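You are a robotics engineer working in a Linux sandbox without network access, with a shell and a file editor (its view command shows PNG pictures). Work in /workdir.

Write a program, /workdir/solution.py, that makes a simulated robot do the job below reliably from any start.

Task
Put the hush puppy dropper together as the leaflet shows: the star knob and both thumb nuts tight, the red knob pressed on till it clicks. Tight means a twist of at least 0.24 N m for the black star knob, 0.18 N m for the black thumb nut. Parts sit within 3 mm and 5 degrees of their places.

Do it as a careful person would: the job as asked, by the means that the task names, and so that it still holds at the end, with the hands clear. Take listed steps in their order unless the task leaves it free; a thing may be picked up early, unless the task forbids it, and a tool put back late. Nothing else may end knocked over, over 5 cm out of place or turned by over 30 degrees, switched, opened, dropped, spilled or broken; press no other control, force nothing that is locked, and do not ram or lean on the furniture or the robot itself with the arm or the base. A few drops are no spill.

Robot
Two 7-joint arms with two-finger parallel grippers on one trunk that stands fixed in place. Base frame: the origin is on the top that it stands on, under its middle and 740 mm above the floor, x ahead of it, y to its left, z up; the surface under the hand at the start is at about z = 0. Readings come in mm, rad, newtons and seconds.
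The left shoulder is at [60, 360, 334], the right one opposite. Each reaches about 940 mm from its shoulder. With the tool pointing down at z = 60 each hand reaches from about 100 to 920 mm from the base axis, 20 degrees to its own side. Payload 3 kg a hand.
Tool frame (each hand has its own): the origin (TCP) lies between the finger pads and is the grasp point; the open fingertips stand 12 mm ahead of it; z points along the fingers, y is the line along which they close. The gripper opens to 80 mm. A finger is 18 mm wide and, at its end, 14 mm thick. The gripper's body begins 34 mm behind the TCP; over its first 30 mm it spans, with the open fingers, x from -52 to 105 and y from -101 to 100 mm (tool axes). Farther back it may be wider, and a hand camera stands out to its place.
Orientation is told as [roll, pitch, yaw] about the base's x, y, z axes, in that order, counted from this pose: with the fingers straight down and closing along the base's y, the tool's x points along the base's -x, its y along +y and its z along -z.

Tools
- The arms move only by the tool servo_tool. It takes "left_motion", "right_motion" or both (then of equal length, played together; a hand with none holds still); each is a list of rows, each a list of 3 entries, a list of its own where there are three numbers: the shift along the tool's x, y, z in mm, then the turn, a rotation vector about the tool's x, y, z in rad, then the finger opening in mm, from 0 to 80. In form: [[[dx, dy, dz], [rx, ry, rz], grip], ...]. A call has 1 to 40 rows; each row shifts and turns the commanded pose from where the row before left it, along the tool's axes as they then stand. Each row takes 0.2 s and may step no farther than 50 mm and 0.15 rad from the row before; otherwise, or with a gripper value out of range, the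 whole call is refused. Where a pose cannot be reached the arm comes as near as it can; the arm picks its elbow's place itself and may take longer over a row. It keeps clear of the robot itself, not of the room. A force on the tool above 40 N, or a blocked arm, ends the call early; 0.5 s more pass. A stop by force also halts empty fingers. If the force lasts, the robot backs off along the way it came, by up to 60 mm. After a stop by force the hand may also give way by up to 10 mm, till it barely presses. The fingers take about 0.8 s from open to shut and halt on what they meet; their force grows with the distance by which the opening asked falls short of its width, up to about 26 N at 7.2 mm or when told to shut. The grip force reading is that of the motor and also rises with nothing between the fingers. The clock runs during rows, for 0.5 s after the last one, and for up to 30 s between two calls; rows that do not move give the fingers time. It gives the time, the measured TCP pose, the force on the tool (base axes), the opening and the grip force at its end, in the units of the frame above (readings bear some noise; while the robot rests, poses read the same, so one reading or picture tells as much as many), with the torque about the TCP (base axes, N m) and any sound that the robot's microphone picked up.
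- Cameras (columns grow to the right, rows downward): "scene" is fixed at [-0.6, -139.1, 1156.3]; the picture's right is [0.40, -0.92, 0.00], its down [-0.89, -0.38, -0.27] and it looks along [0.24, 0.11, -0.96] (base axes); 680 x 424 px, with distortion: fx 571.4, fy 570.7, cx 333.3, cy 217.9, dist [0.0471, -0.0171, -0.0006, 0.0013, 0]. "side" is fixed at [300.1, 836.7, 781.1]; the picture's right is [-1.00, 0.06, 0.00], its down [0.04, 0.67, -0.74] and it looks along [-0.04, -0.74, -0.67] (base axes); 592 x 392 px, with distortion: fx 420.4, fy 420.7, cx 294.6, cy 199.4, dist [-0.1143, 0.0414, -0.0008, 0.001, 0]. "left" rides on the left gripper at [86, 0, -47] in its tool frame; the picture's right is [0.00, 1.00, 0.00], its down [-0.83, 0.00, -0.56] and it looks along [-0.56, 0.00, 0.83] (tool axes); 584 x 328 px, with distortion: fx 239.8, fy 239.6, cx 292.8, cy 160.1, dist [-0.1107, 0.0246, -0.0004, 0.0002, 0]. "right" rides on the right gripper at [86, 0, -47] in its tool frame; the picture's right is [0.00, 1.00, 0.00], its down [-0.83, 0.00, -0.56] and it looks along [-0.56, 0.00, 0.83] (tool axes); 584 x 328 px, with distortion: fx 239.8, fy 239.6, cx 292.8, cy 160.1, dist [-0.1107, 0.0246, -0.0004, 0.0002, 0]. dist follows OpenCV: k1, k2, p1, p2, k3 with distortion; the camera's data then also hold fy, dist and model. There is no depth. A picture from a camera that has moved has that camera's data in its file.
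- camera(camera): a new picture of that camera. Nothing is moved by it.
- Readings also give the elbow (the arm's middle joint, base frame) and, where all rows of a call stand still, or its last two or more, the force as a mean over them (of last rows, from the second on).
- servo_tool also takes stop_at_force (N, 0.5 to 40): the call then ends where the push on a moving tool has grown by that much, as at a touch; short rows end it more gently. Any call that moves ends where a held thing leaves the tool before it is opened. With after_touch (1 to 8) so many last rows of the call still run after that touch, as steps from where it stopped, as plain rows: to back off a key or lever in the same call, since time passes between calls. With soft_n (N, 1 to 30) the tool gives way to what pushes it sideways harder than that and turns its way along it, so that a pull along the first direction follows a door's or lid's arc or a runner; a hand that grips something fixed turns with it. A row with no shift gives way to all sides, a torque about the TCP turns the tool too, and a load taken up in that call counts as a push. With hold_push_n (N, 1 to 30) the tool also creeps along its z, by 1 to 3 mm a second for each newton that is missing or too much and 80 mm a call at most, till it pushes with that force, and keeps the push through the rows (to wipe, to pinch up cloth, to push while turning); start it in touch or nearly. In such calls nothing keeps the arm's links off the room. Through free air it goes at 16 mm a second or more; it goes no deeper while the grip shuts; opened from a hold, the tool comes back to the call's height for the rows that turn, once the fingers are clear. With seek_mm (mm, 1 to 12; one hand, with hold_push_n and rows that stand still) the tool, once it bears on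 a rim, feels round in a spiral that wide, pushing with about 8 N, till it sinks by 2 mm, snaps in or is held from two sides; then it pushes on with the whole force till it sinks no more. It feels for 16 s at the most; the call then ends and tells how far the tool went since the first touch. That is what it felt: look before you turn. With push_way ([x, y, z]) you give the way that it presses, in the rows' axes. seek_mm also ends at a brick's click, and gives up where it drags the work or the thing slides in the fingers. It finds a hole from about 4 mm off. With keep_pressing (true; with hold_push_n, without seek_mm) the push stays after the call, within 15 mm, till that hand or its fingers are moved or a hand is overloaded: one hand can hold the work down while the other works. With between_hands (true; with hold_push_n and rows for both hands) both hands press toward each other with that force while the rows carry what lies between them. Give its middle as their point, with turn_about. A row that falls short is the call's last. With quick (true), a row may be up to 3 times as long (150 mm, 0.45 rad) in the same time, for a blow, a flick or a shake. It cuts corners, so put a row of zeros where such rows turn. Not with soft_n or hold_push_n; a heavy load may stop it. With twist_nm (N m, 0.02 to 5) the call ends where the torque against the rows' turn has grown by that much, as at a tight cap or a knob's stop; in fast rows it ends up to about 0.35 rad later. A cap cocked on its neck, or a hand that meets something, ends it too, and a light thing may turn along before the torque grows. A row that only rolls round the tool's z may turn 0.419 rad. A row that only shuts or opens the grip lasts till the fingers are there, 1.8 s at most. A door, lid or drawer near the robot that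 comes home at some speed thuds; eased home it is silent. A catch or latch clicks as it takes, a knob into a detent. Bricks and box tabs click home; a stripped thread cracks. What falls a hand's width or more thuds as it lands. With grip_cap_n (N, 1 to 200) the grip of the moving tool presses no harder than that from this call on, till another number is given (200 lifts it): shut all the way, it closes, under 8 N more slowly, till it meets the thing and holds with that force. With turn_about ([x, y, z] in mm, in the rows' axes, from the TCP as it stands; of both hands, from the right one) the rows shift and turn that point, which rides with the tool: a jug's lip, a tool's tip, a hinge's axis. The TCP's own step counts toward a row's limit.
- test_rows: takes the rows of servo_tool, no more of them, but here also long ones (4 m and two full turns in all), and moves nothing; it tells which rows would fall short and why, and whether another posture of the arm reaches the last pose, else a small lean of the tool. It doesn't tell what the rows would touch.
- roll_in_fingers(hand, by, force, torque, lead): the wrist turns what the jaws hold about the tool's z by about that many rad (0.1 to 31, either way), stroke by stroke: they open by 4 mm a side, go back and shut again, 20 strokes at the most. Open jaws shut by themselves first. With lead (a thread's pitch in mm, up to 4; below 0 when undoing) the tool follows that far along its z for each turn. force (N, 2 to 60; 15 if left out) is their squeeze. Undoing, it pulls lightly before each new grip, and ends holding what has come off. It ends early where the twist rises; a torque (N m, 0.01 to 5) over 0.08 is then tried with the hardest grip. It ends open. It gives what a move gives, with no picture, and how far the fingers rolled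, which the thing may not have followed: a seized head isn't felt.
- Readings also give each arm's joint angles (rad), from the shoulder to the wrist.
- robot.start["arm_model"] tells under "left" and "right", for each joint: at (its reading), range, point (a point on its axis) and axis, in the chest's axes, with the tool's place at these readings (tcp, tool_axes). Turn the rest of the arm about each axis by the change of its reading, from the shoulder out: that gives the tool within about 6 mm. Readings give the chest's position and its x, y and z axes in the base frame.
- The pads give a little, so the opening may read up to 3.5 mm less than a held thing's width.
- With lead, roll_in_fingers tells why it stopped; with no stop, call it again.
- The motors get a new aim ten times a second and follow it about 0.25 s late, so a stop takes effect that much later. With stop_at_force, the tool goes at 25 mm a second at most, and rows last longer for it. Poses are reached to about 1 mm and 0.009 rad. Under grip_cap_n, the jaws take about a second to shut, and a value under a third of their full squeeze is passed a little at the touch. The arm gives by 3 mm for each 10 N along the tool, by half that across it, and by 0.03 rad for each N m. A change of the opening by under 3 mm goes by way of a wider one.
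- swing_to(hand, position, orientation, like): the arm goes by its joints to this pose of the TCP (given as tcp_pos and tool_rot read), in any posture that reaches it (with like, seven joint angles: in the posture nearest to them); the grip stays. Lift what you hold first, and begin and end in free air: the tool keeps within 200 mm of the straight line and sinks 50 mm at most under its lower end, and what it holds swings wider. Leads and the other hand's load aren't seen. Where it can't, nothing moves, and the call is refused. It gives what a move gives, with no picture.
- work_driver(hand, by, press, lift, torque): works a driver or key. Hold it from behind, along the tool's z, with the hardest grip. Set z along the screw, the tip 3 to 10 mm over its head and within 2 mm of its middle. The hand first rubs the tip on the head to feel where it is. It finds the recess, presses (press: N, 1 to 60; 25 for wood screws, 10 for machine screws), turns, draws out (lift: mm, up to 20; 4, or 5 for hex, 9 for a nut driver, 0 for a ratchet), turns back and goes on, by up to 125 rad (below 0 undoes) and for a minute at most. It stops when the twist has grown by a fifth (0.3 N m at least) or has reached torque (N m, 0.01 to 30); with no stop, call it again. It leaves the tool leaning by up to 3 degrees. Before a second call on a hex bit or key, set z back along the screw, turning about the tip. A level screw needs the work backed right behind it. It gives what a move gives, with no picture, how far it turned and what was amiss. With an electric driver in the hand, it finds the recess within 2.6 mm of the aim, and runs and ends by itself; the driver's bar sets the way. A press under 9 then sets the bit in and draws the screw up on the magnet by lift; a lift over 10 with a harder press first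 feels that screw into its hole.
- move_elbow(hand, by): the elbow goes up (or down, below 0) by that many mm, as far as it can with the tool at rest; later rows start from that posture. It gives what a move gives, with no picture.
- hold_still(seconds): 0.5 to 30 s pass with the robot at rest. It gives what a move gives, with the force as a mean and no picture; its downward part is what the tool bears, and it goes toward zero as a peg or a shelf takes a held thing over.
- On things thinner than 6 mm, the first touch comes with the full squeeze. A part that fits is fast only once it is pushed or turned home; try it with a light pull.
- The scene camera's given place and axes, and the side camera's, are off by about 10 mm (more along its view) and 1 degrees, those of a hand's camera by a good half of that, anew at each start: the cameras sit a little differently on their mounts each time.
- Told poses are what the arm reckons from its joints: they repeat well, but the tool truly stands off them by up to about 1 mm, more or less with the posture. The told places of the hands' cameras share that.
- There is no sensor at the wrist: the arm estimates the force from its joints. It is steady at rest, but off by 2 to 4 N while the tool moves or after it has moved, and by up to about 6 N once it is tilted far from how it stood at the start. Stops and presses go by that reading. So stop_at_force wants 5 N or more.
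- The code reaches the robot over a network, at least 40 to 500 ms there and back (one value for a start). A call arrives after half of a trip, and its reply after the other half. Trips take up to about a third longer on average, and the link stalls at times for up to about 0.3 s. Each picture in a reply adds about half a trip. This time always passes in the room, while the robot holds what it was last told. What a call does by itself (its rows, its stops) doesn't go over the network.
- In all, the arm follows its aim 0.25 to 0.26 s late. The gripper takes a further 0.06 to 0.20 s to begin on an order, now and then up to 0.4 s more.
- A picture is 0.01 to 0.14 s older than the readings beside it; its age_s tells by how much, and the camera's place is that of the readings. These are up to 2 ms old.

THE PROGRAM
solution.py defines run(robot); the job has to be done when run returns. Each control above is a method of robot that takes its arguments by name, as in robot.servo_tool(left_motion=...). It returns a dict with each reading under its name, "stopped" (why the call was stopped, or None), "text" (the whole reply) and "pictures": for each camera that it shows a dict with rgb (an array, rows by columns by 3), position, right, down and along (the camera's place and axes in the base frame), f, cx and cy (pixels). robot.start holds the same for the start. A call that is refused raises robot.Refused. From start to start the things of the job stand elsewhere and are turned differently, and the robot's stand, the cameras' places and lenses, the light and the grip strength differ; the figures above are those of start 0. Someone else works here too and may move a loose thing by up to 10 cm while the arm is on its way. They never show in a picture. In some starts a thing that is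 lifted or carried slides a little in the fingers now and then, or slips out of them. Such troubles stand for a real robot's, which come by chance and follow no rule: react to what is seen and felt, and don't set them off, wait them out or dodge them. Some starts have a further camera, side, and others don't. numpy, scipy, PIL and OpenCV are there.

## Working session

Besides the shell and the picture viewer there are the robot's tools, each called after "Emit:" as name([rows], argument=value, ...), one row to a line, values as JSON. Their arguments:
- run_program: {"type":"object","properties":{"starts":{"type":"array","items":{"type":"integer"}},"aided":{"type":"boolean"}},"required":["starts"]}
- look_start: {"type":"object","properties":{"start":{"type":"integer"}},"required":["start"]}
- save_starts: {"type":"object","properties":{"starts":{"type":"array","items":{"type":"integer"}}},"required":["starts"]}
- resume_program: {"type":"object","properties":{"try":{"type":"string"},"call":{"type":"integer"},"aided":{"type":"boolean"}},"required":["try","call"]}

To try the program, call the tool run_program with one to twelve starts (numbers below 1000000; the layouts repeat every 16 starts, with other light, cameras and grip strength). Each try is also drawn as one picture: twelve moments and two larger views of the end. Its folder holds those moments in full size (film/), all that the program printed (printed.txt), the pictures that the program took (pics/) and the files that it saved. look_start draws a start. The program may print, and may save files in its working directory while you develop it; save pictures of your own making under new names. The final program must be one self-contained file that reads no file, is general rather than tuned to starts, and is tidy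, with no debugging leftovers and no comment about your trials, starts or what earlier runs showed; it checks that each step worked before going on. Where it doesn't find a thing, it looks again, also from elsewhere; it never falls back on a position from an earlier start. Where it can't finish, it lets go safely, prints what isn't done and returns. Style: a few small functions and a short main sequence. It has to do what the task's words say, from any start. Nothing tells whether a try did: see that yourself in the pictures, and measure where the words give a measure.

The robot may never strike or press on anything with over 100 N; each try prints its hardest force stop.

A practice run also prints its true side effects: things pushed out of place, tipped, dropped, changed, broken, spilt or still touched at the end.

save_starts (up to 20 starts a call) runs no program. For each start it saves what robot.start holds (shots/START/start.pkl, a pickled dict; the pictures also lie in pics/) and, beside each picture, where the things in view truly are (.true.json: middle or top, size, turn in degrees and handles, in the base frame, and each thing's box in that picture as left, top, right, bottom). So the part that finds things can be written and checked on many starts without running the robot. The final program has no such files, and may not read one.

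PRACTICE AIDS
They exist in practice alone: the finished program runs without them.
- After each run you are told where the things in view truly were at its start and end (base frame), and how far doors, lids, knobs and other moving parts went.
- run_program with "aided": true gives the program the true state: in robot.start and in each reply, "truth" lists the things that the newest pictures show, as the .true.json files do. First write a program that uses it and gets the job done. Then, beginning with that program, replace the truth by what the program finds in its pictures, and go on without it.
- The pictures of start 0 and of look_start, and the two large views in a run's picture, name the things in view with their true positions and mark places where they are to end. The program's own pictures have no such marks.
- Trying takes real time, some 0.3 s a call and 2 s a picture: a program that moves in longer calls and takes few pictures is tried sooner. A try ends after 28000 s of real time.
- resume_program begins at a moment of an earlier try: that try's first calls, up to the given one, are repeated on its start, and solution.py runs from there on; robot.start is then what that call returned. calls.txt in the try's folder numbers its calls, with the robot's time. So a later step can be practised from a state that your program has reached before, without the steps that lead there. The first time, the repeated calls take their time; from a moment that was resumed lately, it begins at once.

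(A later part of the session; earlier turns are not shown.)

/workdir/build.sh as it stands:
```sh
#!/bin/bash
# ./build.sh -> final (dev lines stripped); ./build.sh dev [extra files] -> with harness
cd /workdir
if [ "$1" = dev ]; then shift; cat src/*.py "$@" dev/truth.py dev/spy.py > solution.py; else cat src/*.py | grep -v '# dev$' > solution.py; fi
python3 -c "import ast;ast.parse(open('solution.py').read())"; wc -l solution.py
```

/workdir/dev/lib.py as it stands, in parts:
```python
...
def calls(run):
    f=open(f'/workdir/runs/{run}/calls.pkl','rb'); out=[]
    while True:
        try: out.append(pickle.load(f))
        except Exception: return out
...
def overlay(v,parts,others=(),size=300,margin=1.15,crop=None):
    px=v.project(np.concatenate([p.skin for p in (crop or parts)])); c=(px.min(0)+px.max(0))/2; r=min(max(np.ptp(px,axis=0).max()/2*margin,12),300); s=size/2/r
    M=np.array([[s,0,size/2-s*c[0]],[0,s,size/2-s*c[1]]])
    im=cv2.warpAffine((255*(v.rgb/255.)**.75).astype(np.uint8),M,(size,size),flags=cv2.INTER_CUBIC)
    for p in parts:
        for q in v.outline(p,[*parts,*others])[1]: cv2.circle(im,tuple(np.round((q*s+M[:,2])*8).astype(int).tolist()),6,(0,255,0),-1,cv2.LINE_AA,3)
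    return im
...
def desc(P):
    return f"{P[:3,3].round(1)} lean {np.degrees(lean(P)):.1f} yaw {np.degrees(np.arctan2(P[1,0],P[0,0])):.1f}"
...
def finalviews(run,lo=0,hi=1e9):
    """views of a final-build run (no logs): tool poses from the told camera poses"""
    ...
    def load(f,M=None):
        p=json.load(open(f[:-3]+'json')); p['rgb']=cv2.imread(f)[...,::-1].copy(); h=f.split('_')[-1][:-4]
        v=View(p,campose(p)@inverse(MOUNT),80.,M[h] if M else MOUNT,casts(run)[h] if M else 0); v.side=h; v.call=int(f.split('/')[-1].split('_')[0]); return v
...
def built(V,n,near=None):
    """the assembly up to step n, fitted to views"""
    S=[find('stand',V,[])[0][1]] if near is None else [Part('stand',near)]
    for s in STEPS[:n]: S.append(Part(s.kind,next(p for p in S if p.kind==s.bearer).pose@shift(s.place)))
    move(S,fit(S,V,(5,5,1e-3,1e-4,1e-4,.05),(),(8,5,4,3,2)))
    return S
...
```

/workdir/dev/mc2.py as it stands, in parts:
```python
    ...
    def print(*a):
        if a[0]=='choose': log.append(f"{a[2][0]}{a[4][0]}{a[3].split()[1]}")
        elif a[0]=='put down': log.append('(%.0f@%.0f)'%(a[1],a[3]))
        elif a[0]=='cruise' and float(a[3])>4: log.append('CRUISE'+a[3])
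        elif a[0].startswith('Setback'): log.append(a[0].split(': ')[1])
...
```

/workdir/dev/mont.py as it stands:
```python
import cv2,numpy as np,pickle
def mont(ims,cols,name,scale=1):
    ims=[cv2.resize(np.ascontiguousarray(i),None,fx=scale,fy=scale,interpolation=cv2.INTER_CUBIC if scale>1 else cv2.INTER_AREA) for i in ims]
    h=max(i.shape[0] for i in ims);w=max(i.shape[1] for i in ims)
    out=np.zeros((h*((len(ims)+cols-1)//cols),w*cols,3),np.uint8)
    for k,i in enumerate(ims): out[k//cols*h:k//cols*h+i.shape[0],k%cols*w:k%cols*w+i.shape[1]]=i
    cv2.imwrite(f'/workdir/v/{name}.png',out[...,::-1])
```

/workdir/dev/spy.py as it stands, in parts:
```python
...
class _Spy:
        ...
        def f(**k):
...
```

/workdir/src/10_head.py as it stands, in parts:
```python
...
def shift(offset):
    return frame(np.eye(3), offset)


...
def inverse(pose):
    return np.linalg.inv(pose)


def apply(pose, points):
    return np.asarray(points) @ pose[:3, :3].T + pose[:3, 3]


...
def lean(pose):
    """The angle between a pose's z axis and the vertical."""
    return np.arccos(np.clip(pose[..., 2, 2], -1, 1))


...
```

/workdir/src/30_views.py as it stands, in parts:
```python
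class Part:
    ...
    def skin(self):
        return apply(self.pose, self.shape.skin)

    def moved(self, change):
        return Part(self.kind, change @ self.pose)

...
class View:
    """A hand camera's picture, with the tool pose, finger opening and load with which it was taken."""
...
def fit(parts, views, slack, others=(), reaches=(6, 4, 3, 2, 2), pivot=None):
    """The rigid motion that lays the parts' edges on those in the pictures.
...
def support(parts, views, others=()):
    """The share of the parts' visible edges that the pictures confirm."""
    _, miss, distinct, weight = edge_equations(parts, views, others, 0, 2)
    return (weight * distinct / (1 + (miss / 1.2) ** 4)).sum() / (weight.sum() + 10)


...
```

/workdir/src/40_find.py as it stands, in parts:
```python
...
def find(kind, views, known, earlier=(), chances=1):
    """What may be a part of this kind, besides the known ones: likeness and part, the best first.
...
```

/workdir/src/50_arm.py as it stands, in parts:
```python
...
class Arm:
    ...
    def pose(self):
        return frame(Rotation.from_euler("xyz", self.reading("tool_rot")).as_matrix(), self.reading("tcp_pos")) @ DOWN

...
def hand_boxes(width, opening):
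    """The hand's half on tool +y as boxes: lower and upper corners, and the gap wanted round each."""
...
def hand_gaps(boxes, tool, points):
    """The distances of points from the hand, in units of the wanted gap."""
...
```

```bash
cd /workdir && export OMP_NUM_THREADS=1 OPENBLAS_NUM_THREADS=1; (python3 -u dev/fake.py 015_start2 > /tmp/fake.txt 2>&1 &) ; python3 - <<'E'
L=[l.split() for l in open('runs/028_start101/calls.txt')]
t0=0;out=[]
for l in L:
    n,t,name=int(l[0]),float(l[1]),l[3]
    if 120<n<345: out.append(f"{n}:{name[:2]}" if name in('camera','swing_to') else f"{t-t0:.1f}" if name=='servo_tool' else '')
    t0=t
print(' '.join(out))
E
cat > dev/t101.py <<'E'
exec(open('/workdir/dev/lib.py').read())
V=finalviews('028_start101',0,360); D={v.call:v for v in V}
S=built(V[:15],0); S=built([D[170],D[173],D[183],D[186]],0,S[0].pose); print(desc(S[0].pose))
ims=[]
for c in (150,159,173,186,199,212,227): print(c,desc(D[c].tool),D[c].tool[:3,2])
cup=find('cup',[D[c] for c in (138,142,146,150)],[])[0][1]; print(desc(cup.pose))
tool=D[150].tool@shift(80*Z); load=cup.moved(inverse(tool)); print(load.pose)
for c in (159,173,212,227):
    v=D[c]; w=View(v.picture,v.tool,55.6,inverse(v.tool)@v.pose); p=load.moved(v.tool); q=p.moved(fit([p],[w],(3,.5,5,.01,.2,.01),(),(12,8,5,3,2)))
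    print(c,support([p],[w]),support([q],[w]),q.centre-p.centre,np.degrees(lean(q.pose))); ims+=[overlay(w,[p],size=400)]
t=shift(S[0].pose[:3,3]+16*Z-load.moved(D[173].tool).pose[:3,3])@D[173].tool; print(desc(t))
g=hand_gaps(hand_boxes(55.6,68),t,S[0].skin); print(g.min(),apply(inverse(t),S[0].skin[g.argmin()]),apply(inverse(S[0].pose),S[0].skin[g.argmin()]))
for c in (324,342,353,360): ims.append(cv2.resize(D[c].rgb,(400,225)))
mont(ims,4,'a')
E
python3 dev/t101.py
```

```text
121:ca 1.1  124:ca  1.4 2.9 1.4 1.9 1.9  132:ca 1.3  3.1 136:sw 3.1 1.4  1.0  142:ca 1.1  145:ca 1.3 1.2 1.7 5.3 1.8  1.1  154:ca 1.1  157:ca 1.3 1.0 1.7 5.4 1.8  1.1  166:ca 1.1  169:ca 1.3 1.2 1.7 6.0 1.6  1.1  178:ca 1.1  181:ca 1.2 1.3 1.6 7.4 1.8 4.4  3.0 190:sw 3.1 0.8  194:ca 1.4 2.5 1.4 2.1 5.5  3.1 202:sw 3.1 1.2  1.0  208:ca  1.4  212:ca  1.3  216:ca 1.1  219:ca  1.5 2.8 1.5 1.7 1.8  227:ca 1.5  3.0 231:sw 3.0 1.6  1.0  237:ca 1.2  240:ca 1.2 1.1 1.8 1.3 2.0  1.0  249:ca  1.2  253:ca 1.1  256:ca 31.3  3.2 260:sw 3.0 1.3  1.0  266:ca  1.3  270:ca  2.5  274:ca 1.1  277:ca  1.4 2.9 1.2 1.4 1.7  285:ca 1.1  3.1 289:sw 3.1 0.8  1.0  295:ca  1.2  299:ca 1.1  302:ca 1.4 1.2 2.3 5.0 1.3 2.0  1.1  312:ca  1.3  316:ca 1.1  319:ca 2.3  3.1 323:sw 3.1 0.8  1.0  329:ca  1.5  333:ca  1.2  337:ca 1.3  340:ca  1.5 2.8 1.4
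[357.2  75.9  -0.5] lean 0.0 yaw 88.3
150 [ 278.8 -290.7   76.5] lean 134.4 yaw -163.2 [-0.68 -0.21 -0.7 ]
159 [ 224.  -308.3   68. ] lean 134.8 yaw -162.1 [-0.67 -0.22 -0.7 ]
173 [358.6  76.2  78.4] lean 135.1 yaw -151.5 [-0.62 -0.34 -0.71]
186 [359.3  75.3  77.8] lean 136.2 yaw -150.9 [-0.61 -0.33 -0.72]
199 [358.2  76.1  75.6] lean 136.2 yaw -151.0 [-0.61 -0.33 -0.72]
212 [359.   75.9  76.7] lean 135.9 yaw -150.4 [-0.61 -0.34 -0.72]
227 [ 405.2 -196.6   73.8] lean 136.0 yaw 120.4 [-0.35  0.6  -0.72]
[ 224.1 -307.9    0.1] lean 0.0 yaw 0.7
[[ -0.67  -0.19   0.71 -14.49]
 [ -0.28   0.96  -0.    -0.  ]
 [ -0.69  -0.2   -0.7   14.38]
 [  0.     0.     0.     1.  ]]
159 0.3063135015325904 0.6406119575042073 [-1.07 -0.04  2.27] 2.4657704552568185
173 0.37923839845938995 0.6837171636478877 [-0.31 -0.03  3.04] 0.6457988896208109
212 0.5055079937222215 0.6789841350869483 [0.01 0.09 3.59] 1.3834707666480093
227 0.46783896774403594 0.7556893153215036 [ 0.38 -0.29  4.8 ] 1.8967579819321465
[357.1  75.8  35.9] lean 135.1 yaw -151.5
0.7449527368347094 [-9.79 33.07 12.72] [27.5 18.5 20.5]
```

View /workdir/v/a.png

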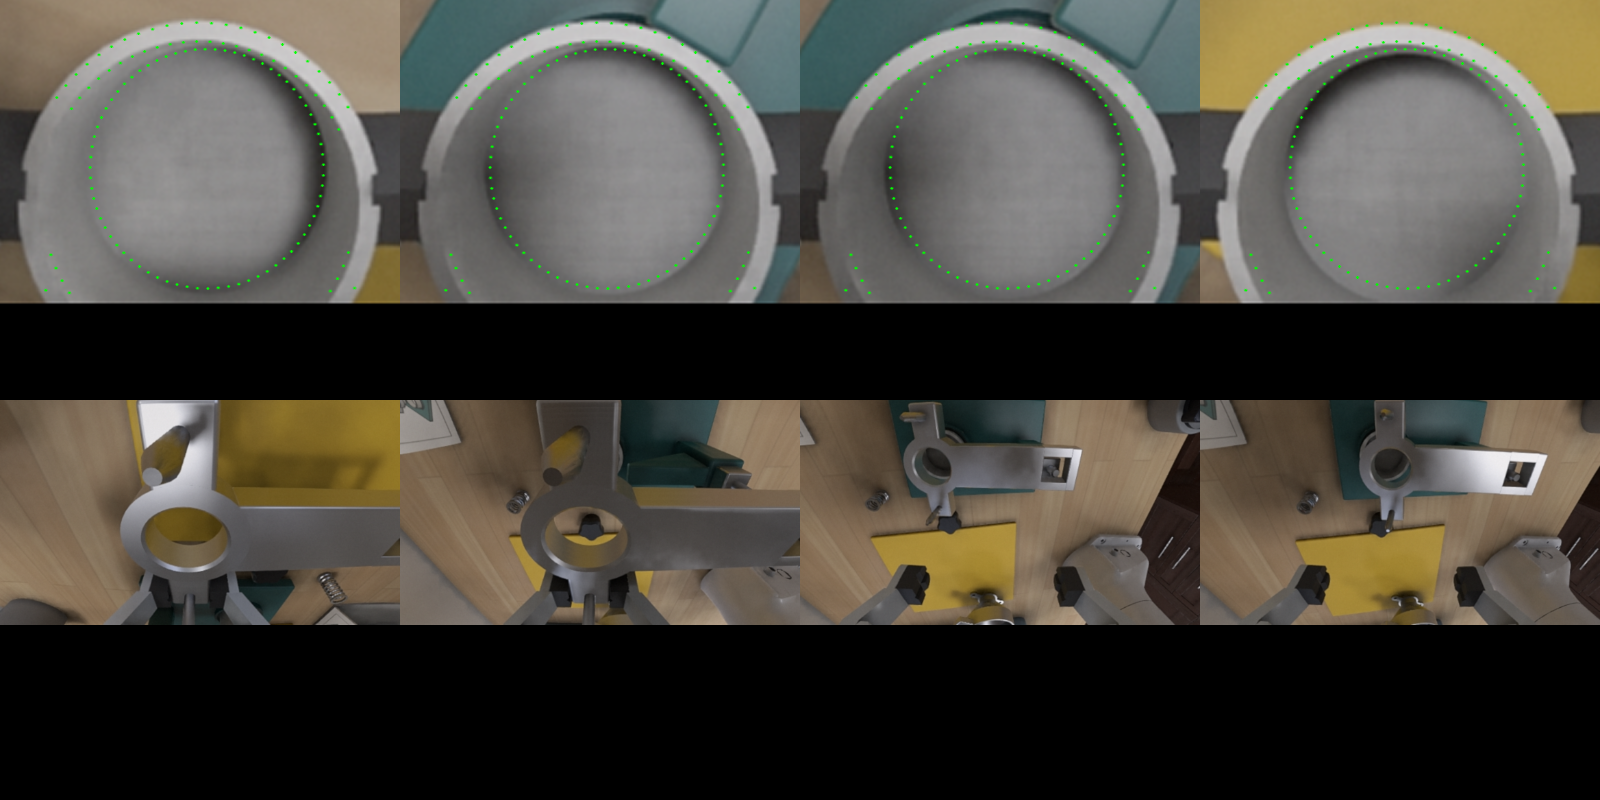

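```bash
cd /workdir && sleep 100; tail -5 /tmp/fake.txt | cut -c1-200; pgrep -f fake.py; sed -n '/def tighten/,/def square_up/p' src/70_work.py; awk 'length>120 && !/# dev$/' src/*.py
```

```text
015_start2
   sim 568 cpu 101 edge -491
    def tighten(self, step, avoid):
        """Screws the last part down until its twist stops three strokes in a row; tells whether it is seen home."""
        part, thread, hold, seat = self.room.seated[-1], THREADS[step.kind], usual_hold(step.kind), self.seat(step)
        grasps = hold.grasps[0][hold.grasps[1] < 0.01]
        grasps[:, 2, 3] = thread.height
        tools = shift(seat[:3, 3]) @ turn(turn_vector(part.pose) * Z) @ spins(part.kind) @ grasps[:, None]
        arm, start = self.planner.handiest(tools.reshape(-1, 4, 4), thread.stroke, avoid)
        axis, period, stops = apply(inverse(start), seat[:3, 3]), 2 * np.pi / len(spins(part.kind)), 0
        # The reading of the twist is rough, so more is asked for than is needed; less so if the pads keep slipping.
        twist = thread.twist * np.interp(len(avoid), (1, 4), (1.9, 1.45))
        avoid.append((arm, start))
        arm.opening = hold.opening
        self.travel(arm, shift(40 * Z) @ start)
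        arm.straddle(hold, start)
        [share] = self.planner.free_share(arm, arm.joints[None], thread.stroke)
        stroke = period * int(share * thread.stroke / period + 0.3)
        for _ in range(28):
            arm.shut()
            probe("shut", arm, part)  # dev
            angle, speed, limit = (1.0, 0.05, twist) if stops else (stroke, 0.4, 0.25)
            stops = stops + 1 if arm.roll(angle, thread.pitch, axis, speed, twist_nm=limit) else 0
            probe("tight" if stops == 3 else f"turn {bool(stops)}", arm, part)  # dev
            if stops == 3:
                self.let_go(arm)
                return self.inspect(arm, step, part) and (part.pose - self.seat(step))[2, 3] < 1 + 0.4 * len(avoid)
            arm.grip(hold.opening)
            angle = (turn_vector(inverse(start) @ arm.pose)[2] + 1) % (2 * np.pi) - 1
            if not stops and angle < 0.9 - period / 2:
                raise Setback(f"the hand has no room to turn the {part.kind}")
            back = period * round(angle / period)
            arm.roll(-back, thread.pitch, axis)
            arm.glide(start @ turn((angle - back) * Z, axis))
        raise Setback(f"the {part.kind} does not get tight")

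    def square_up(self, step):
```

```bash
cd /workdir && ./build.sh && cp -r src dev/old/src_031 && cp solution.py dev/old/solution_031.py && grep -c "dev" solution.py
```

```text
1925 solution.py
0
```

Emit:
run_program(starts=[128,130,131,135,138,139,140,142,145,153])

```text
start 128: the program ran to its end; ended at 1984 s after 1203 calls; force stops 0; side effects: none; picture: runs/031_start128/film.png
truly, at the start (base frame, mm): dropper stand middle [303.0, 36.0, 59.0], turned -86.0 degrees; white drip cup middle [392.0, -373.0, 13.0], turned 107.0 degrees; hopper arm middle [162.0, 221.0, 30.0], turned 103.0 degrees; white nozzle middle [158.0, 84.0, 28.0], turned -17.0 degrees; red sealing ring middle [310.0, -180.0, 19.0], turned -90.0 degrees; batter hopper middle [314.0, 395.0, 60.0], turned -160.0 degrees; valve plunger middle [395.0, -100.0, 72.0], turned -90.0 degrees; valve spring middle [293.0, -77.0, 24.0], turned 102.0 degrees; teal bridge middle [260.0, -185.0, 21.0], turned -90.0 degrees; black star knob middle [309.0, -259.0, 22.0], turned -107.0 degrees; black thumb nut middle [88.0, 94.0, 7.0], turned -156.0 degrees; black thumb nut middle [369.0, -197.0, 15.0], turned 98.0 degrees; red lift knob middle [84.0, -188.0, 19.0], turned -142.0 degrees; dropper leaflet middle [567.0, -206.0, 133.0], turned -89.0 degrees; blue napkin middle [430.0, -542.0, 25.0], its own corners [[424.0, -580.0, 5.0], [496.0, -597.0, 11.0], [482.0, -582.0, 34.0], [400.0, -482.0, 5.0]], 23% lying open; white linen tray middle [350.0, -562.0, 13.0], turned 0.0 degrees
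truly, at the end (base frame, mm): dropper stand middle [303.0, 36.0, 59.0], turned -86.0 degrees; white drip cup middle [269.0, 34.0, 29.0], turned 169.0 degrees; hopper arm middle [317.0, 36.0, 110.0], turned -87.0 degrees; white nozzle middle [269.0, 33.0, 98.0], turned -77.0 degrees; red sealing ring middle [268.0, 33.0, 115.0], turned 110.0 degrees; batter hopper middle [269.0, 33.0, 168.0], turned 94.0 degrees; valve plunger middle [269.0, 33.0, 168.0], turned 175.0 degrees; valve spring middle [268.0, 32.0, 180.0], turned 149.0 degrees; teal bridge middle [269.0, 33.0, 202.0], turned -86.0 degrees; black star knob middle [373.0, 40.0, 118.0], turned -69.0 degrees; black thumb nut middle [265.0, 102.0, 214.0], turned 127.0 degrees; black thumb nut middle [273.0, -36.0, 214.0], turned -124.0 degrees; red lift knob middle [269.0, 33.0, 239.0], turned 149.0 degrees; yellow t-shirt middle [261.0, 658.0, 41.0], its own corners (two of the hem, then the upper outer ends) [[180.0, 670.0, 6.0], [265.0, 685.0, 5.0], [282.0, 558.0, 5.0], [207.0, 734.0, 6.0]], the middle of its top edge [344.0, 589.0, 6.0], 16% lying open; blue laundry basket middle [350.0, 650.0, 35.0], turned -90.0 degrees; green t-shirt middle [451.0, 635.0, 42.0], its own corners (two of the hem, then the upper outer ends) [[478.0, 591.0, 5.0], [441.0, 630.0, 5.0], [478.0, 746.0, 5.0], [485.0, 665.0, 5.0]], the middle of its top edge [463.0, 658.0, 75.0], 16% lying open
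The dropper is assembled.

start 130: the program ran to its end; ended at 1994 s after 1193 calls; force stops 0; side effects: none; picture: runs/031_start130/film.png
truly, at the start (base frame, mm): dropper stand middle [353.0, 197.0, 59.0], turned -92.0 degrees; white drip cup middle [100.0, 21.0, 13.0], turned -44.0 degrees; hopper arm middle [350.0, 353.0, 30.0], turned 77.0 degrees; white nozzle middle [242.0, -128.0, 36.0], turned 171.0 degrees; red sealing ring middle [360.0, -30.0, 19.0], turned -90.0 degrees; batter hopper middle [380.0, 556.0, 60.0], turned -27.0 degrees; valve plunger middle [445.0, 50.0, 72.0], turned -90.0 degrees; valve spring middle [399.0, -130.0, 24.0], turned -115.0 degrees; teal bridge middle [310.0, -35.0, 21.0], turned -90.0 degrees; black star knob middle [302.0, -224.0, 14.0], turned -174.0 degrees; black thumb nut middle [184.0, 156.0, 7.0], turned 52.0 degrees; black thumb nut middle [234.0, -214.0, 7.0], turned -111.0 degrees; red lift knob middle [462.0, -241.0, 19.0], turned 105.0 degrees; dropper leaflet middle [609.0, -48.0, 133.0], turned -87.0 degrees; blue napkin middle [480.0, -392.0, 25.0], its own corners [[474.0, -430.0, 5.0], [546.0, -447.0, 11.0], [532.0, -431.0, 34.0], [450.0, -332.0, 5.0]], 23% lying open; yellow peg board middle [350.0, -35.0, 14.0], turned -90.0 degrees
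truly, at the end (base frame, mm): dropper stand middle [354.0, 197.0, 59.0], turned -91.0 degrees; white drip cup middle [318.0, 198.0, 29.0], turned 136.0 degrees; hopper arm middle [368.0, 197.0, 110.0], turned -91.0 degrees; white nozzle middle [319.0, 198.0, 98.0], turned 106.0 degrees; red sealing ring middle [319.0, 198.0, 115.0], turned -94.0 degrees; batter hopper middle [320.0, 198.0, 169.0], turned -90.0 degrees; valve plunger middle [319.0, 198.0, 168.0], turned -101.0 degrees; valve spring middle [320.0, 198.0, 180.0], turned -146.0 degrees; teal bridge middle [319.0, 198.0, 202.0], turned -90.0 degrees; black star knob middle [424.0, 196.0, 118.0], turned -99.0 degrees; black thumb nut middle [319.0, 129.0, 214.0], turned 114.0 degrees; black thumb nut middle [320.0, 267.0, 214.0], turned 152.0 degrees; red lift knob middle [319.0, 198.0, 239.0], turned -63.0 degrees; red napkin middle [296.0, -389.0, 26.0], its own corners [[309.0, -397.0, 14.0], [371.0, -443.0, 14.0], [275.0, -377.0, 43.0], [189.0, -328.0, 1.0]], 30% lying open; yellow t-shirt middle [311.0, 808.0, 41.0], its own corners (two of the hem, then the upper outer ends) [[230.0, 820.0, 6.0], [315.0, 835.0, 5.0], [332.0, 708.0, 5.0], [257.0, 884.0, 6.0]], the middle of its top edge [394.0, 740.0, 6.0], 16% lying open; white linen tray middle [400.0, -412.0, 13.0], turned 0.0 degrees
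The dropper is assembled.

start 131: the program ran to its end; ended at 1597 s after 1216 calls; force stops 0; side effects: none; picture: runs/031_start131/film.png
truly, at the start (base frame, mm): dropper stand middle [380.0, 200.0, 59.0], turned -90.0 degrees; white drip cup middle [375.0, 83.0, 21.0], turned -26.0 degrees; hopper arm middle [309.0, 375.0, 30.0], turned -90.0 degrees; white nozzle middle [245.0, 279.0, 28.0], turned 164.0 degrees; red sealing ring middle [360.0, -30.0, 19.0], turned -90.0 degrees; batter hopper middle [299.0, 557.0, 60.0], turned -74.0 degrees; valve plunger middle [445.0, 50.0, 72.0], turned -90.0 degrees; valve spring middle [152.0, 103.0, 16.0], turned -72.0 degrees; teal bridge middle [310.0, -35.0, 21.0], turned -90.0 degrees; black star knob middle [293.0, -239.0, 14.0], turned 77.0 degrees; black thumb nut middle [397.0, -224.0, 7.0], turned 72.0 degrees; black thumb nut middle [103.0, 4.0, 7.0], turned 36.0 degrees; red lift knob middle [162.0, 15.0, 19.0], turned -66.0 degrees; dropper leaflet middle [601.0, -35.0, 133.0], turned -91.0 degrees; yellow parts board middle [350.0, 435.0, 4.0], turned -90.0 degrees; yellow peg board middle [350.0, -35.0, 14.0], turned -90.0 degrees
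truly, at the end (base frame, mm): dropper stand middle [381.0, 201.0, 59.0], turned -89.0 degrees; white drip cup middle [345.0, 201.0, 29.0], turned -37.0 degrees; hopper arm middle [395.0, 202.0, 110.0], turned -90.0 degrees; white nozzle middle [346.0, 201.0, 98.0], turned 110.0 degrees; red sealing ring middle [346.0, 202.0, 115.0], turned 76.0 degrees; batter hopper middle [346.0, 202.0, 169.0], turned -90.0 degrees; valve plunger middle [346.0, 202.0, 168.0], turned -95.0 degrees; valve spring middle [347.0, 203.0, 180.0], turned -146.0 degrees; teal bridge middle [346.0, 203.0, 202.0], turned -91.0 degrees; black star knob middle [451.0, 202.0, 118.0], turned -21.0 degrees; black thumb nut middle [346.0, 133.0, 214.0], turned -151.0 degrees; black thumb nut middle [347.0, 271.0, 214.0], turned 36.0 degrees; red lift knob middle [346.0, 202.0, 239.0], turned -89.0 degrees; red napkin middle [296.0, -390.0, 26.0], its own corners [[309.0, -397.0, 14.0], [371.0, -443.0, 14.0], [275.0, -378.0, 43.0], [189.0, -328.0, 1.0]], 30% lying open; yellow t-shirt middle [311.0, 808.0, 41.0], its own corners (two of the hem, then the upper outer ends) [[231.0, 820.0, 6.0], [315.0, 835.0, 5.0], [332.0, 707.0, 5.0], [257.0, 884.0, 6.0]], the middle of its top edge [394.0, 739.0, 6.0], 16% lying open; white linen tray middle [400.0, -412.0, 13.0], turned 0.0 degrees
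Setback with the ring: the fingers missed the ring
The dropper is assembled.

start 135: the program ran to its end; ended at 1710 s after 1204 calls; force stops 0; side effects: none; picture: runs/031_start135/film.png
truly, at the start (base frame, mm): dropper stand middle [314.0, 201.0, 59.0], turned 68.0 degrees; white drip cup middle [196.0, 2.0, 17.0], turned -2.0 degrees; hopper arm middle [309.0, 375.0, 30.0], turned -90.0 degrees; white nozzle middle [451.0, -58.0, 36.0], turned 31.0 degrees; red sealing ring middle [360.0, -30.0, 19.0], turned -90.0 degrees; batter hopper middle [408.0, 538.0, 60.0], turned -93.0 degrees; valve plunger middle [445.0, 50.0, 72.0], turned -90.0 degrees; valve spring middle [361.0, -81.0, 24.0], turned -164.0 degrees; teal bridge middle [310.0, -35.0, 21.0], turned -90.0 degrees; black star knob middle [163.0, 124.0, 14.0], turned -154.0 degrees; black thumb nut middle [379.0, -198.0, 7.0], turned -120.0 degrees; black thumb nut middle [276.0, -214.0, 7.0], turned -29.0 degrees; red lift knob middle [180.0, -211.0, 19.0], turned 152.0 degrees; dropper leaflet middle [613.0, -12.0, 133.0], turned -93.0 degrees; yellow peg board middle [350.0, -35.0, 14.0], turned -90.0 degrees; yellow parts board middle [350.0, 435.0, 4.0], turned -90.0 degrees
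truly, at the end (base frame, mm): dropper stand middle [313.0, 201.0, 59.0], turned 69.0 degrees; white drip cup middle [346.0, 188.0, 29.0], turned -83.0 degrees; hopper arm middle [301.0, 206.0, 110.0], turned 68.0 degrees; white nozzle middle [347.0, 187.0, 98.0], turned 172.0 degrees; red sealing ring middle [347.0, 187.0, 114.0], turned -67.0 degrees; batter hopper middle [347.0, 188.0, 168.0], turned -112.0 degrees; valve plunger middle [347.0, 188.0, 168.0], turned -93.0 degrees; valve spring middle [348.0, 187.0, 180.0], turned -146.0 degrees; teal bridge middle [347.0, 188.0, 202.0], turned -112.0 degrees; black star knob middle [248.0, 226.0, 118.0], turned -129.0 degrees; black thumb nut middle [321.0, 124.0, 214.0], turned -169.0 degrees; black thumb nut middle [372.0, 252.0, 214.0], turned -56.0 degrees; red lift knob middle [347.0, 188.0, 239.0], turned 98.0 degrees; red napkin middle [296.0, -389.0, 26.0], its own corners [[309.0, -397.0, 14.0], [371.0, -443.0, 14.0], [275.0, -377.0, 43.0], [189.0, -328.0, 1.0]], 30% lying open; yellow t-shirt middle [311.0, 808.0, 41.0], its own corners (two of the hem, then the upper outer ends) [[230.0, 820.0, 6.0], [315.0, 835.0, 5.0], [332.0, 708.0, 5.0], [257.0, 884.0, 6.0]], the middle of its top edge [394.0, 740.0, 6.0], 16% lying open; white linen tray middle [400.0, -412.0, 13.0], turned 0.0 degrees
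Setback with the arm: servo_tool was refused (row 1 steps farther than a row can; nothing moved)
The dropper is assembled.

start 138: the program ran to its end; ended at 1837 s after 1157 calls; force stops 0; side effects: none; picture: runs/031_start138/film.png
truly, at the start (base frame, mm): dropper stand middle [354.0, 209.0, 59.0], turned -91.0 degrees; white drip cup middle [182.0, -57.0, 13.0], turned 88.0 degrees; hopper arm middle [125.0, 196.0, 22.0], turned 118.0 degrees; white nozzle middle [110.0, -115.0, 28.0], turned -179.0 degrees; red sealing ring middle [360.0, -30.0, 19.0], turned -90.0 degrees; batter hopper middle [346.0, 438.0, 60.0], turned 52.0 degrees; valve plunger middle [445.0, 50.0, 72.0], turned -90.0 degrees; valve spring middle [252.0, 26.0, 24.0], turned 113.0 degrees; teal bridge middle [310.0, -35.0, 21.0], turned -90.0 degrees; black star knob middle [145.0, 13.0, 14.0], turned 49.0 degrees; black thumb nut middle [310.0, 80.0, 15.0], turned -105.0 degrees; black thumb nut middle [261.0, -132.0, 15.0], turned 26.0 degrees; red lift knob middle [378.0, -238.0, 19.0], turned 24.0 degrees; dropper leaflet middle [618.0, -66.0, 133.0], turned -91.0 degrees; blue napkin middle [480.0, -393.0, 25.0], its own corners [[474.0, -431.0, 5.0], [546.0, -448.0, 11.0], [532.0, -432.0, 34.0], [450.0, -332.0, 5.0]], 23% lying open; white linen tray middle [400.0, -412.0, 13.0], turned 0.0 degrees
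truly, at the end (base frame, mm): dropper stand middle [354.0, 209.0, 59.0], turned -91.0 degrees; white drip cup middle [318.0, 210.0, 29.0], turned -111.0 degrees; hopper arm middle [368.0, 209.0, 110.0], turned -92.0 degrees; white nozzle middle [319.0, 211.0, 98.0], turned 132.0 degrees; red sealing ring middle [319.0, 211.0, 115.0], turned -30.0 degrees; batter hopper middle [319.0, 211.0, 168.0], turned 88.0 degrees; valve plunger middle [319.0, 211.0, 168.0], turned -67.0 degrees; valve spring middle [319.0, 212.0, 180.0], turned -140.0 degrees; teal bridge middle [319.0, 211.0, 202.0], turned -92.0 degrees; black star knob middle [424.0, 208.0, 118.0], turned -74.0 degrees; black thumb nut middle [322.0, 280.0, 214.0], turned -87.0 degrees; black thumb nut middle [316.0, 142.0, 214.0], turned -27.0 degrees; red lift knob middle [319.0, 211.0, 239.0], turned -120.0 degrees; red napkin middle [296.0, -390.0, 26.0], its own corners [[309.0, -397.0, 14.0], [371.0, -443.0, 14.0], [275.0, -378.0, 43.0], [189.0, -328.0, 1.0]], 30% lying open; yellow t-shirt middle [311.0, 808.0, 41.0], its own corners (two of the hem, then the upper outer ends) [[231.0, 820.0, 6.0], [315.0, 835.0, 5.0], [332.0, 707.0, 5.0], [257.0, 884.0, 6.0]], the middle of its top edge [394.0, 739.0, 6.0], 16% lying open; white linen tray middle [400.0, -412.0, 13.0], turned 0.0 degrees
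The dropper is assembled.

start 139: the program ran to its end; ended at 1601 s after 1181 calls; force stops 0; side effects: none; picture: runs/031_start139/film.png
truly, at the start (base frame, mm): dropper stand middle [374.0, 145.0, 59.0], turned -91.0 degrees; white drip cup middle [226.0, 32.0, 21.0], turned 167.0 degrees; hopper arm middle [259.0, 311.0, 30.0], turned -94.0 degrees; white nozzle middle [128.0, -179.0, 28.0], turned 107.0 degrees; red sealing ring middle [360.0, -80.0, 19.0], turned -90.0 degrees; batter hopper middle [453.0, 319.0, 60.0], turned 87.0 degrees; valve plunger middle [445.0, 0.0, 72.0], turned -90.0 degrees; valve spring middle [95.0, 27.0, 16.0], turned 0.0 degrees; teal bridge middle [310.0, -85.0, 21.0], turned -90.0 degrees; black star knob middle [421.0, -72.0, 22.0], turned 10.0 degrees; black thumb nut middle [346.0, -278.0, 7.0], turned -175.0 degrees; black thumb nut middle [137.0, -261.0, 7.0], turned 137.0 degrees; red lift knob middle [277.0, -205.0, 27.0], turned 96.0 degrees; dropper leaflet middle [608.0, -72.0, 133.0], turned -92.0 degrees; blue napkin middle [480.0, -443.0, 25.0], its own corners [[474.0, -481.0, 5.0], [546.0, -498.0, 11.0], [532.0, -482.0, 34.0], [450.0, -382.0, 5.0]], 23% lying open
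truly, at the end (base frame, mm): dropper stand middle [375.0, 145.0, 59.0], turned -91.0 degrees; white drip cup middle [340.0, 146.0, 29.0], turned -46.0 degrees; hopper arm middle [389.0, 146.0, 110.0], turned -91.0 degrees; white nozzle middle [339.0, 147.0, 98.0], turned 17.0 degrees; red sealing ring middle [340.0, 148.0, 114.0], turned -127.0 degrees; batter hopper middle [339.0, 146.0, 168.0], turned 89.0 degrees; valve plunger middle [339.0, 147.0, 168.0], turned -76.0 degrees; valve spring middle [340.0, 147.0, 180.0], turned -147.0 degrees; teal bridge middle [339.0, 146.0, 202.0], turned -91.0 degrees; black star knob middle [445.0, 144.0, 118.0], turned 144.0 degrees; black thumb nut middle [341.0, 215.0, 214.0], turned 52.0 degrees; black thumb nut middle [338.0, 77.0, 214.0], turned 32.0 degrees; red lift knob middle [339.0, 147.0, 239.0], turned 15.0 degrees; yellow t-shirt middle [311.0, 758.0, 41.0], its own corners (two of the hem, then the upper outer ends) [[231.0, 770.0, 6.0], [315.0, 785.0, 5.0], [332.0, 657.0, 5.0], [257.0, 834.0, 6.0]], the middle of its top edge [394.0, 689.0, 6.0], 16% lying open; red napkin middle [296.0, -440.0, 26.0], its own corners [[309.0, -447.0, 14.0], [371.0, -493.0, 14.0], [275.0, -428.0, 43.0], [189.0, -378.0, 1.0]], 30% lying open; blue napkin middle [480.0, -443.0, 25.0], its own corners [[474.0, -481.0, 5.0], [546.0, -498.0, 11.0], [532.0, -482.0, 34.0], [450.0, -382.0, 5.0]], 23% lying open
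The dropper is assembled.

start 140: the program ran to its end; ended at 1890 s after 1193 calls; force stops 0; side effects: none; picture: runs/031_start140/film.png
truly, at the start (base frame, mm): dropper stand middle [250.0, -7.0, 59.0], turned -103.0 degrees; white drip cup middle [374.0, -318.0, 21.0], turned -89.0 degrees; hopper arm middle [184.0, 187.0, 29.0], turned -26.0 degrees; white nozzle middle [546.0, 1.0, 28.0], turned -95.0 degrees; red sealing ring middle [360.0, -230.0, 19.0], turned -90.0 degrees; batter hopper middle [408.0, 335.0, 60.0], turned 164.0 degrees; valve plunger middle [445.0, -150.0, 72.0], turned -90.0 degrees; valve spring middle [449.0, 16.0, 16.0], turned 109.0 degrees; teal bridge middle [310.0, -235.0, 21.0], turned -90.0 degrees; black star knob middle [184.0, -135.0, 14.0], turned -12.0 degrees; black thumb nut middle [352.0, -441.0, 7.0], turned 132.0 degrees; black thumb nut middle [444.0, -457.0, 7.0], turned 18.0 degrees; red lift knob middle [262.0, -398.0, 19.0], turned -110.0 degrees; dropper leaflet middle [600.0, -265.0, 133.0], turned -90.0 degrees; blue napkin middle [480.0, -592.0, 25.0], its own corners [[474.0, -630.0, 5.0], [546.0, -647.0, 11.0], [532.0, -631.0, 34.0], [450.0, -532.0, 5.0]], 23% lying open; white linen tray middle [400.0, -612.0, 13.0], turned 0.0 degrees
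truly, at the end (base frame, mm): dropper stand middle [250.0, -7.0, 59.0], turned -103.0 degrees; white drip cup middle [216.0, 1.0, 29.0], turned 63.0 degrees; hopper arm middle [264.0, -9.0, 110.0], turned -104.0 degrees; white nozzle middle [217.0, 2.0, 98.0], turned -128.0 degrees; red sealing ring middle [217.0, 2.0, 114.0], turned -57.0 degrees; batter hopper middle [218.0, 3.0, 168.0], turned -104.0 degrees; valve plunger middle [217.0, 2.0, 168.0], turned -17.0 degrees; valve spring middle [218.0, 3.0, 180.0], turned -140.0 degrees; teal bridge middle [218.0, 3.0, 202.0], turned -104.0 degrees; black star knob middle [318.0, -22.0, 118.0], turned 124.0 degrees; black thumb nut middle [201.0, -64.0, 214.0], turned 35.0 degrees; black thumb nut middle [234.0, 70.0, 214.0], turned -138.0 degrees; red lift knob middle [217.0, 2.0, 239.0], turned -110.0 degrees; yellow t-shirt middle [311.0, 608.0, 41.0], its own corners (two of the hem, then the upper outer ends) [[230.0, 620.0, 6.0], [315.0, 635.0, 5.0], [332.0, 508.0, 5.0], [257.0, 684.0, 6.0]], the middle of its top edge [394.0, 540.0, 6.0], 16% lying open; blue laundry basket middle [400.0, 600.0, 35.0], turned -90.0 degrees; green t-shirt middle [501.0, 585.0, 42.0], its own corners (two of the hem, then the upper outer ends) [[528.0, 541.0, 5.0], [491.0, 580.0, 5.0], [528.0, 696.0, 5.0], [535.0, 615.0, 5.0]], the middle of its top edge [513.0, 608.0, 75.0], 16% lying open
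The dropper is assembled.

start 142: the program ran to its end; ended at 1872 s after 1210 calls; force stops 1, the hardest at 40 N; side effects: none; picture: runs/031_start142/film.png
truly, at the start (base frame, mm): dropper stand middle [375.0, 203.0, 59.0], turned -101.0 degrees; white drip cup middle [336.0, -185.0, 17.0], turned 73.0 degrees; hopper arm middle [309.0, 375.0, 30.0], turned -90.0 degrees; white nozzle middle [364.0, -107.0, 36.0], turned -178.0 degrees; red sealing ring middle [360.0, -30.0, 19.0], turned -90.0 degrees; batter hopper middle [397.0, 558.0, 60.0], turned 14.0 degrees; valve plunger middle [445.0, 50.0, 72.0], turned -90.0 degrees; valve spring middle [170.0, 82.0, 16.0], turned 98.0 degrees; teal bridge middle [310.0, -35.0, 21.0], turned -90.0 degrees; black star knob middle [228.0, 127.0, 14.0], turned -118.0 degrees; black thumb nut middle [208.0, 274.0, 7.0], turned -146.0 degrees; black thumb nut middle [417.0, -177.0, 7.0], turned 41.0 degrees; red lift knob middle [218.0, -218.0, 19.0], turned 152.0 degrees; dropper leaflet middle [611.0, -48.0, 133.0], turned -89.0 degrees; yellow parts board middle [350.0, 435.0, 4.0], turned -90.0 degrees; blue napkin middle [480.0, -393.0, 25.0], its own corners [[474.0, -431.0, 5.0], [546.0, -448.0, 11.0], [532.0, -432.0, 34.0], [450.0, -332.0, 5.0]], 23% lying open
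truly, at the end (base frame, mm): dropper stand middle [375.0, 204.0, 59.0], turned -101.0 degrees; white drip cup middle [341.0, 210.0, 29.0], turned -86.0 degrees; hopper arm middle [389.0, 201.0, 110.0], turned -101.0 degrees; white nozzle middle [341.0, 209.0, 98.0], turned 179.0 degrees; red sealing ring middle [342.0, 209.0, 115.0], turned -178.0 degrees; batter hopper middle [342.0, 210.0, 169.0], turned 79.0 degrees; valve plunger middle [342.0, 210.0, 168.0], turned -108.0 degrees; valve spring middle [341.0, 209.0, 180.0], turned 104.0 degrees; teal bridge middle [341.0, 211.0, 202.0], turned -101.0 degrees; black star knob middle [444.0, 190.0, 118.0], turned -171.0 degrees; black thumb nut middle [329.0, 142.0, 214.0], turned 160.0 degrees; black thumb nut middle [355.0, 278.0, 214.0], turned 57.0 degrees; red lift knob middle [342.0, 210.0, 239.0], turned 85.0 degrees; red napkin middle [296.0, -390.0, 26.0], its own corners [[309.0, -397.0, 14.0], [371.0, -443.0, 14.0], [275.0, -378.0, 43.0], [189.0, -328.0, 1.0]], 30% lying open; yellow t-shirt middle [311.0, 808.0, 41.0], its own corners (two of the hem, then the upper outer ends) [[231.0, 820.0, 6.0], [315.0, 835.0, 5.0], [332.0, 707.0, 5.0], [257.0, 884.0, 6.0]], the middle of its top edge [394.0, 739.0, 6.0], 16% lying open; white linen tray middle [400.0, -412.0, 13.0], turned 0.0 degrees
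Setback with the arm: the arm is out of reach
The dropper is assembled.

start 145: the program ran to its end; ended at 1684 s after 1210 calls; force stops 0; side effects: none; picture: runs/031_start145/film.png
truly, at the start (base frame, mm): dropper stand middle [380.0, 215.0, 59.0], turned -90.0 degrees; white drip cup middle [435.0, -115.0, 21.0], turned -90.0 degrees; hopper arm middle [254.0, 387.0, 30.0], turned -98.0 degrees; white nozzle middle [247.0, 86.0, 36.0], turned 138.0 degrees; red sealing ring middle [360.0, -30.0, 19.0], turned -90.0 degrees; batter hopper middle [284.0, 622.0, 45.0], turned -5.0 degrees; valve plunger middle [445.0, 50.0, 72.0], turned -90.0 degrees; valve spring middle [414.0, -236.0, 16.0], turned -62.0 degrees; teal bridge middle [310.0, -35.0, 21.0], turned -90.0 degrees; black star knob middle [210.0, 171.0, 14.0], turned 152.0 degrees; black thumb nut middle [226.0, -220.0, 7.0], turned -117.0 degrees; black thumb nut middle [364.0, -167.0, 11.0], turned -16.0 degrees; red lift knob middle [173.0, -137.0, 19.0], turned -164.0 degrees; dropper leaflet middle [609.0, -62.0, 133.0], turned -91.0 degrees; yellow parts board middle [357.0, 452.0, 4.0], turned -82.0 degrees
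truly, at the end (base frame, mm): dropper stand middle [380.0, 215.0, 59.0], turned -90.0 degrees; white drip cup middle [345.0, 215.0, 29.0], turned -32.0 degrees; hopper arm middle [395.0, 215.0, 110.0], turned -90.0 degrees; white nozzle middle [345.0, 215.0, 98.0], turned -150.0 degrees; red sealing ring middle [345.0, 215.0, 115.0], turned -71.0 degrees; batter hopper middle [346.0, 216.0, 169.0], turned 91.0 degrees; valve plunger middle [345.0, 216.0, 168.0], turned -98.0 degrees; valve spring middle [346.0, 216.0, 180.0], turned -171.0 degrees; teal bridge middle [345.0, 216.0, 202.0], turned -89.0 degrees; black star knob middle [450.0, 215.0, 118.0], turned 45.0 degrees; black thumb nut middle [347.0, 147.0, 214.0], turned 130.0 degrees; black thumb nut middle [345.0, 285.0, 214.0], turned -163.0 degrees; red lift knob middle [345.0, 216.0, 239.0], turned 167.0 degrees; red napkin middle [296.0, -390.0, 26.0], its own corners [[309.0, -397.0, 14.0], [371.0, -443.0, 14.0], [275.0, -378.0, 43.0], [189.0, -328.0, 1.0]], 30% lying open; yellow t-shirt middle [311.0, 809.0, 41.0], its own corners (two of the hem, then the upper outer ends) [[230.0, 822.0, 6.0], [315.0, 836.0, 5.0], [331.0, 709.0, 5.0], [257.0, 887.0, 6.0]], the middle of its top edge [395.0, 741.0, 6.0], 16% lying open; white linen tray middle [400.0, -412.0, 13.0], turned 0.0 degrees
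The dropper is assembled.

start 153: the program ran to its end; ended at 1908 s after 1394 calls; force stops 0; side effects: none; picture: runs/031_start153/film.png
truly, at the start (base frame, mm): dropper stand middle [386.0, 209.0, 59.0], turned -91.0 degrees; white drip cup middle [422.0, -103.0, 21.0], turned -178.0 degrees; hopper arm middle [408.0, 368.0, 30.0], turned 77.0 degrees; white nozzle middle [463.0, -208.0, 28.0], turned 65.0 degrees; red sealing ring middle [360.0, -30.0, 19.0], turned -90.0 degrees; batter hopper middle [283.0, 618.0, 46.0], turned 179.0 degrees; valve plunger middle [445.0, 50.0, 72.0], turned -90.0 degrees; valve spring middle [190.0, -207.0, 16.0], turned 86.0 degrees; teal bridge middle [310.0, -35.0, 21.0], turned -90.0 degrees; black star knob middle [243.0, 245.0, 14.0], turned -128.0 degrees; black thumb nut middle [187.0, 303.0, 7.0], turned -90.0 degrees; black thumb nut middle [200.0, 132.0, 7.0], turned -154.0 degrees; red lift knob middle [248.0, -231.0, 19.0], turned 109.0 degrees; dropper leaflet middle [616.0, -44.0, 133.0], turned -90.0 degrees; yellow peg board middle [350.0, -35.0, 14.0], turned -90.0 degrees; blue napkin middle [480.0, -392.0, 25.0], its own corners [[474.0, -430.0, 5.0], [546.0, -447.0, 11.0], [532.0, -431.0, 34.0], [450.0, -332.0, 5.0]], 23% lying open
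truly, at the end (base frame, mm): dropper stand middle [386.0, 209.0, 59.0], turned -91.0 degrees; white drip cup middle [351.0, 210.0, 29.0], turned -41.0 degrees; hopper arm middle [399.0, 209.0, 110.0], turned -91.0 degrees; white nozzle middle [351.0, 209.0, 98.0], turned -146.0 degrees; red sealing ring middle [351.0, 210.0, 114.0], turned -137.0 degrees; batter hopper middle [351.0, 210.0, 168.0], turned -91.0 degrees; valve plunger middle [351.0, 209.0, 168.0], turned -81.0 degrees; valve spring middle [350.0, 210.0, 180.0], turned 32.0 degrees; teal bridge middle [351.0, 210.0, 202.0], turned -91.0 degrees; black star knob middle [456.0, 208.0, 118.0], turned -145.0 degrees; black thumb nut middle [352.0, 279.0, 214.0], turned -28.0 degrees; black thumb nut middle [350.0, 141.0, 214.0], turned 147.0 degrees; red lift knob middle [351.0, 209.0, 239.0], turned 35.0 degrees; red napkin middle [296.0, -389.0, 26.0], its own corners [[309.0, -397.0, 14.0], [371.0, -443.0, 14.0], [275.0, -377.0, 43.0], [189.0, -328.0, 1.0]], 30% lying open; yellow t-shirt middle [311.0, 810.0, 40.0], its own corners (two of the hem, then the upper outer ends) [[230.0, 822.0, 6.0], [315.0, 837.0, 5.0], [330.0, 710.0, 5.0], [257.0, 887.0, 6.0]], the middle of its top edge [394.0, 741.0, 6.0], 16% lying open; white linen tray middle [400.0, -412.0, 13.0], turned 0.0 degrees
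Setback with the hopper: no hand can get at the hopper
Setback with the hopper: the fingers met something on their way to the hopper
The dropper is assembled.
```

```bash
cd /workdir; export OMP_NUM_THREADS=1 OPENBLAS_NUM_THREADS=1; cat > dev/ct.py <<'E'
import sys
run,lo,hi=sys.argv[1],int(sys.argv[2]),int(sys.argv[3])
import glob
fs=sorted(int(f.split('/')[-1].split('_')[0]) for f in glob.glob(f'/workdir/runs/{run}/pics/*.png') if '/000_' not in f)
L=[l.split() for l in open(f'/workdir/runs/{run}/calls.txt')]
fs=fs[-sum(l[3]=='camera' for l in L):]
t0=0;out=[];pic=0
for l in L:
    n,t,name=int(l[0]),float(l[1]),l[3]
    if name=='camera': pic=fs.pop(0)
    if lo<=pic<=hi: out.append(f"[{pic}]" if name=='camera' else f"sw{n}" if name=='swing_to' else f"{t-t0:.1f}" if name=='servo_tool' else 't' if name=='test_rows' else '')
    t0=t
print(' '.join(o for o in out if o))
E
python3 dev/ct.py 031_start153 560 960; cat > dev/t102.py <<'E'
exec(open('/workdir/dev/lib.py').read())
run,lo,hi=sys.argv[1],int(sys.argv[2]),int(sys.argv[3])
V=finalviews(run,lo,hi); ims=[]
for v in V[:30]:
    im=cv2.resize(v.rgb,(350,197),interpolation=cv2.INTER_AREA); cv2.putText(im,f"{v.call}{v.side[0]} {v.tool[:3,3].round()}",(3,15),0,.5,(0,255,0),1); ims.append(im)
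mont(ims,5,'a')
E
python3 dev/t102.py 031_start153 600 900
```

```text
[563] 1.0 t 3.2 sw519 2.9 t 1.0 [573] t 1.1 [577] 1.0 [580] 1.6 1.1 1.4 1.2 1.9 t 1.5 [589] t 1.2 [593] 1.0 [596] 20.1 t 2.9 sw551 3.3 1.5 t 1.0 [607] 1.1 [610] t 1.4 2.7 1.2 1.2 1.5 [618] 7.8 t 3.0 sw572 3.0 0.7 [627] 1.3 2.5 1.2 1.9 17.2 t 3.2 sw584 3.0 t 2.2 [640] t 2.3 [645] 0.9 t 3.0 sw597 2.9 [652] 0.9 t 3.0 sw604 2.9 [659] 1.0 t 3.0 sw611 3.1 [666] t 2.5 [670] 0.9 t 3.0 sw622 2.9 [678] 0.8 t 3.0 sw629 3.0 [685] 0.9 t 3.0 sw636 3.0 t 1.8 [694] 0.9 t 3.0 sw645 3.0 [701] 0.9 t 3.0 sw652 2.9 [709] 0.9 t 3.0 sw659 3.0 [716] 0.9 t 3.0 sw666 3.0 [723] t 2.0 [727] 0.8 t 3.0 sw677 2.9 [734] 17.5 t 3.0 sw684 3.0 0.8 t 3.0 sw689 3.0 2.0 t 0.9 [750] t 1.4 [754] t 1.1 [758] 1.0 [761] t t 1.0 [766] t 1.4 [770] t 1.2 [774] 1.0 [777] t 1.4 3.0 0.9 2.0 4.4 t 2.9 sw731 3.0 1.3 t 1.0 [793] t 1.4 [797] t 1.4 [801] 1.0 [804] t 1.3 2.8 1.2 1.4 1.7 [812] 2.8 t 3.0 sw760 3.0 t 0.9 [822] t 1.9 [826] 1.8 [829] 1.6 0.9 1.9 4.3 1.2 1.9 t 1.5 [839] t 1.2 [843] 1.0 [846] 8.4 t 3.0 sw793 3.0 0.8 t 3.1 sw798 3.1 t 1.1 [860] t 1.4 [865] t 1.2 [869] 1.0 [872] t 1.4 3.2 1.3 1.2 1.7 [880] 1.1 t 3.2 sw826 3.0 0.8 t 1.1 [890] t 1.2 [894] 1.0 [897] 1.9 1.0 7.6 1.4 2.0 t 1.4 [906] t 1.2 [910] 1.2 [913] 9.4 t 3.0 sw859 3.0 0.8 t 3.0 sw864 5.3 1.2 t 1.0 [929] t 1.4 [933] t 1.2 [937] 1.0 [940] t 1.4 2.8 1.4 1.1 1.8 [948] 1.1 t 2.9 sw893 2.9 t 1.0 [957] t 1.2
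pads [-0.2   0.46 -0.07] 1127
pads [0.5  0.58 0.2 ] 1748
```

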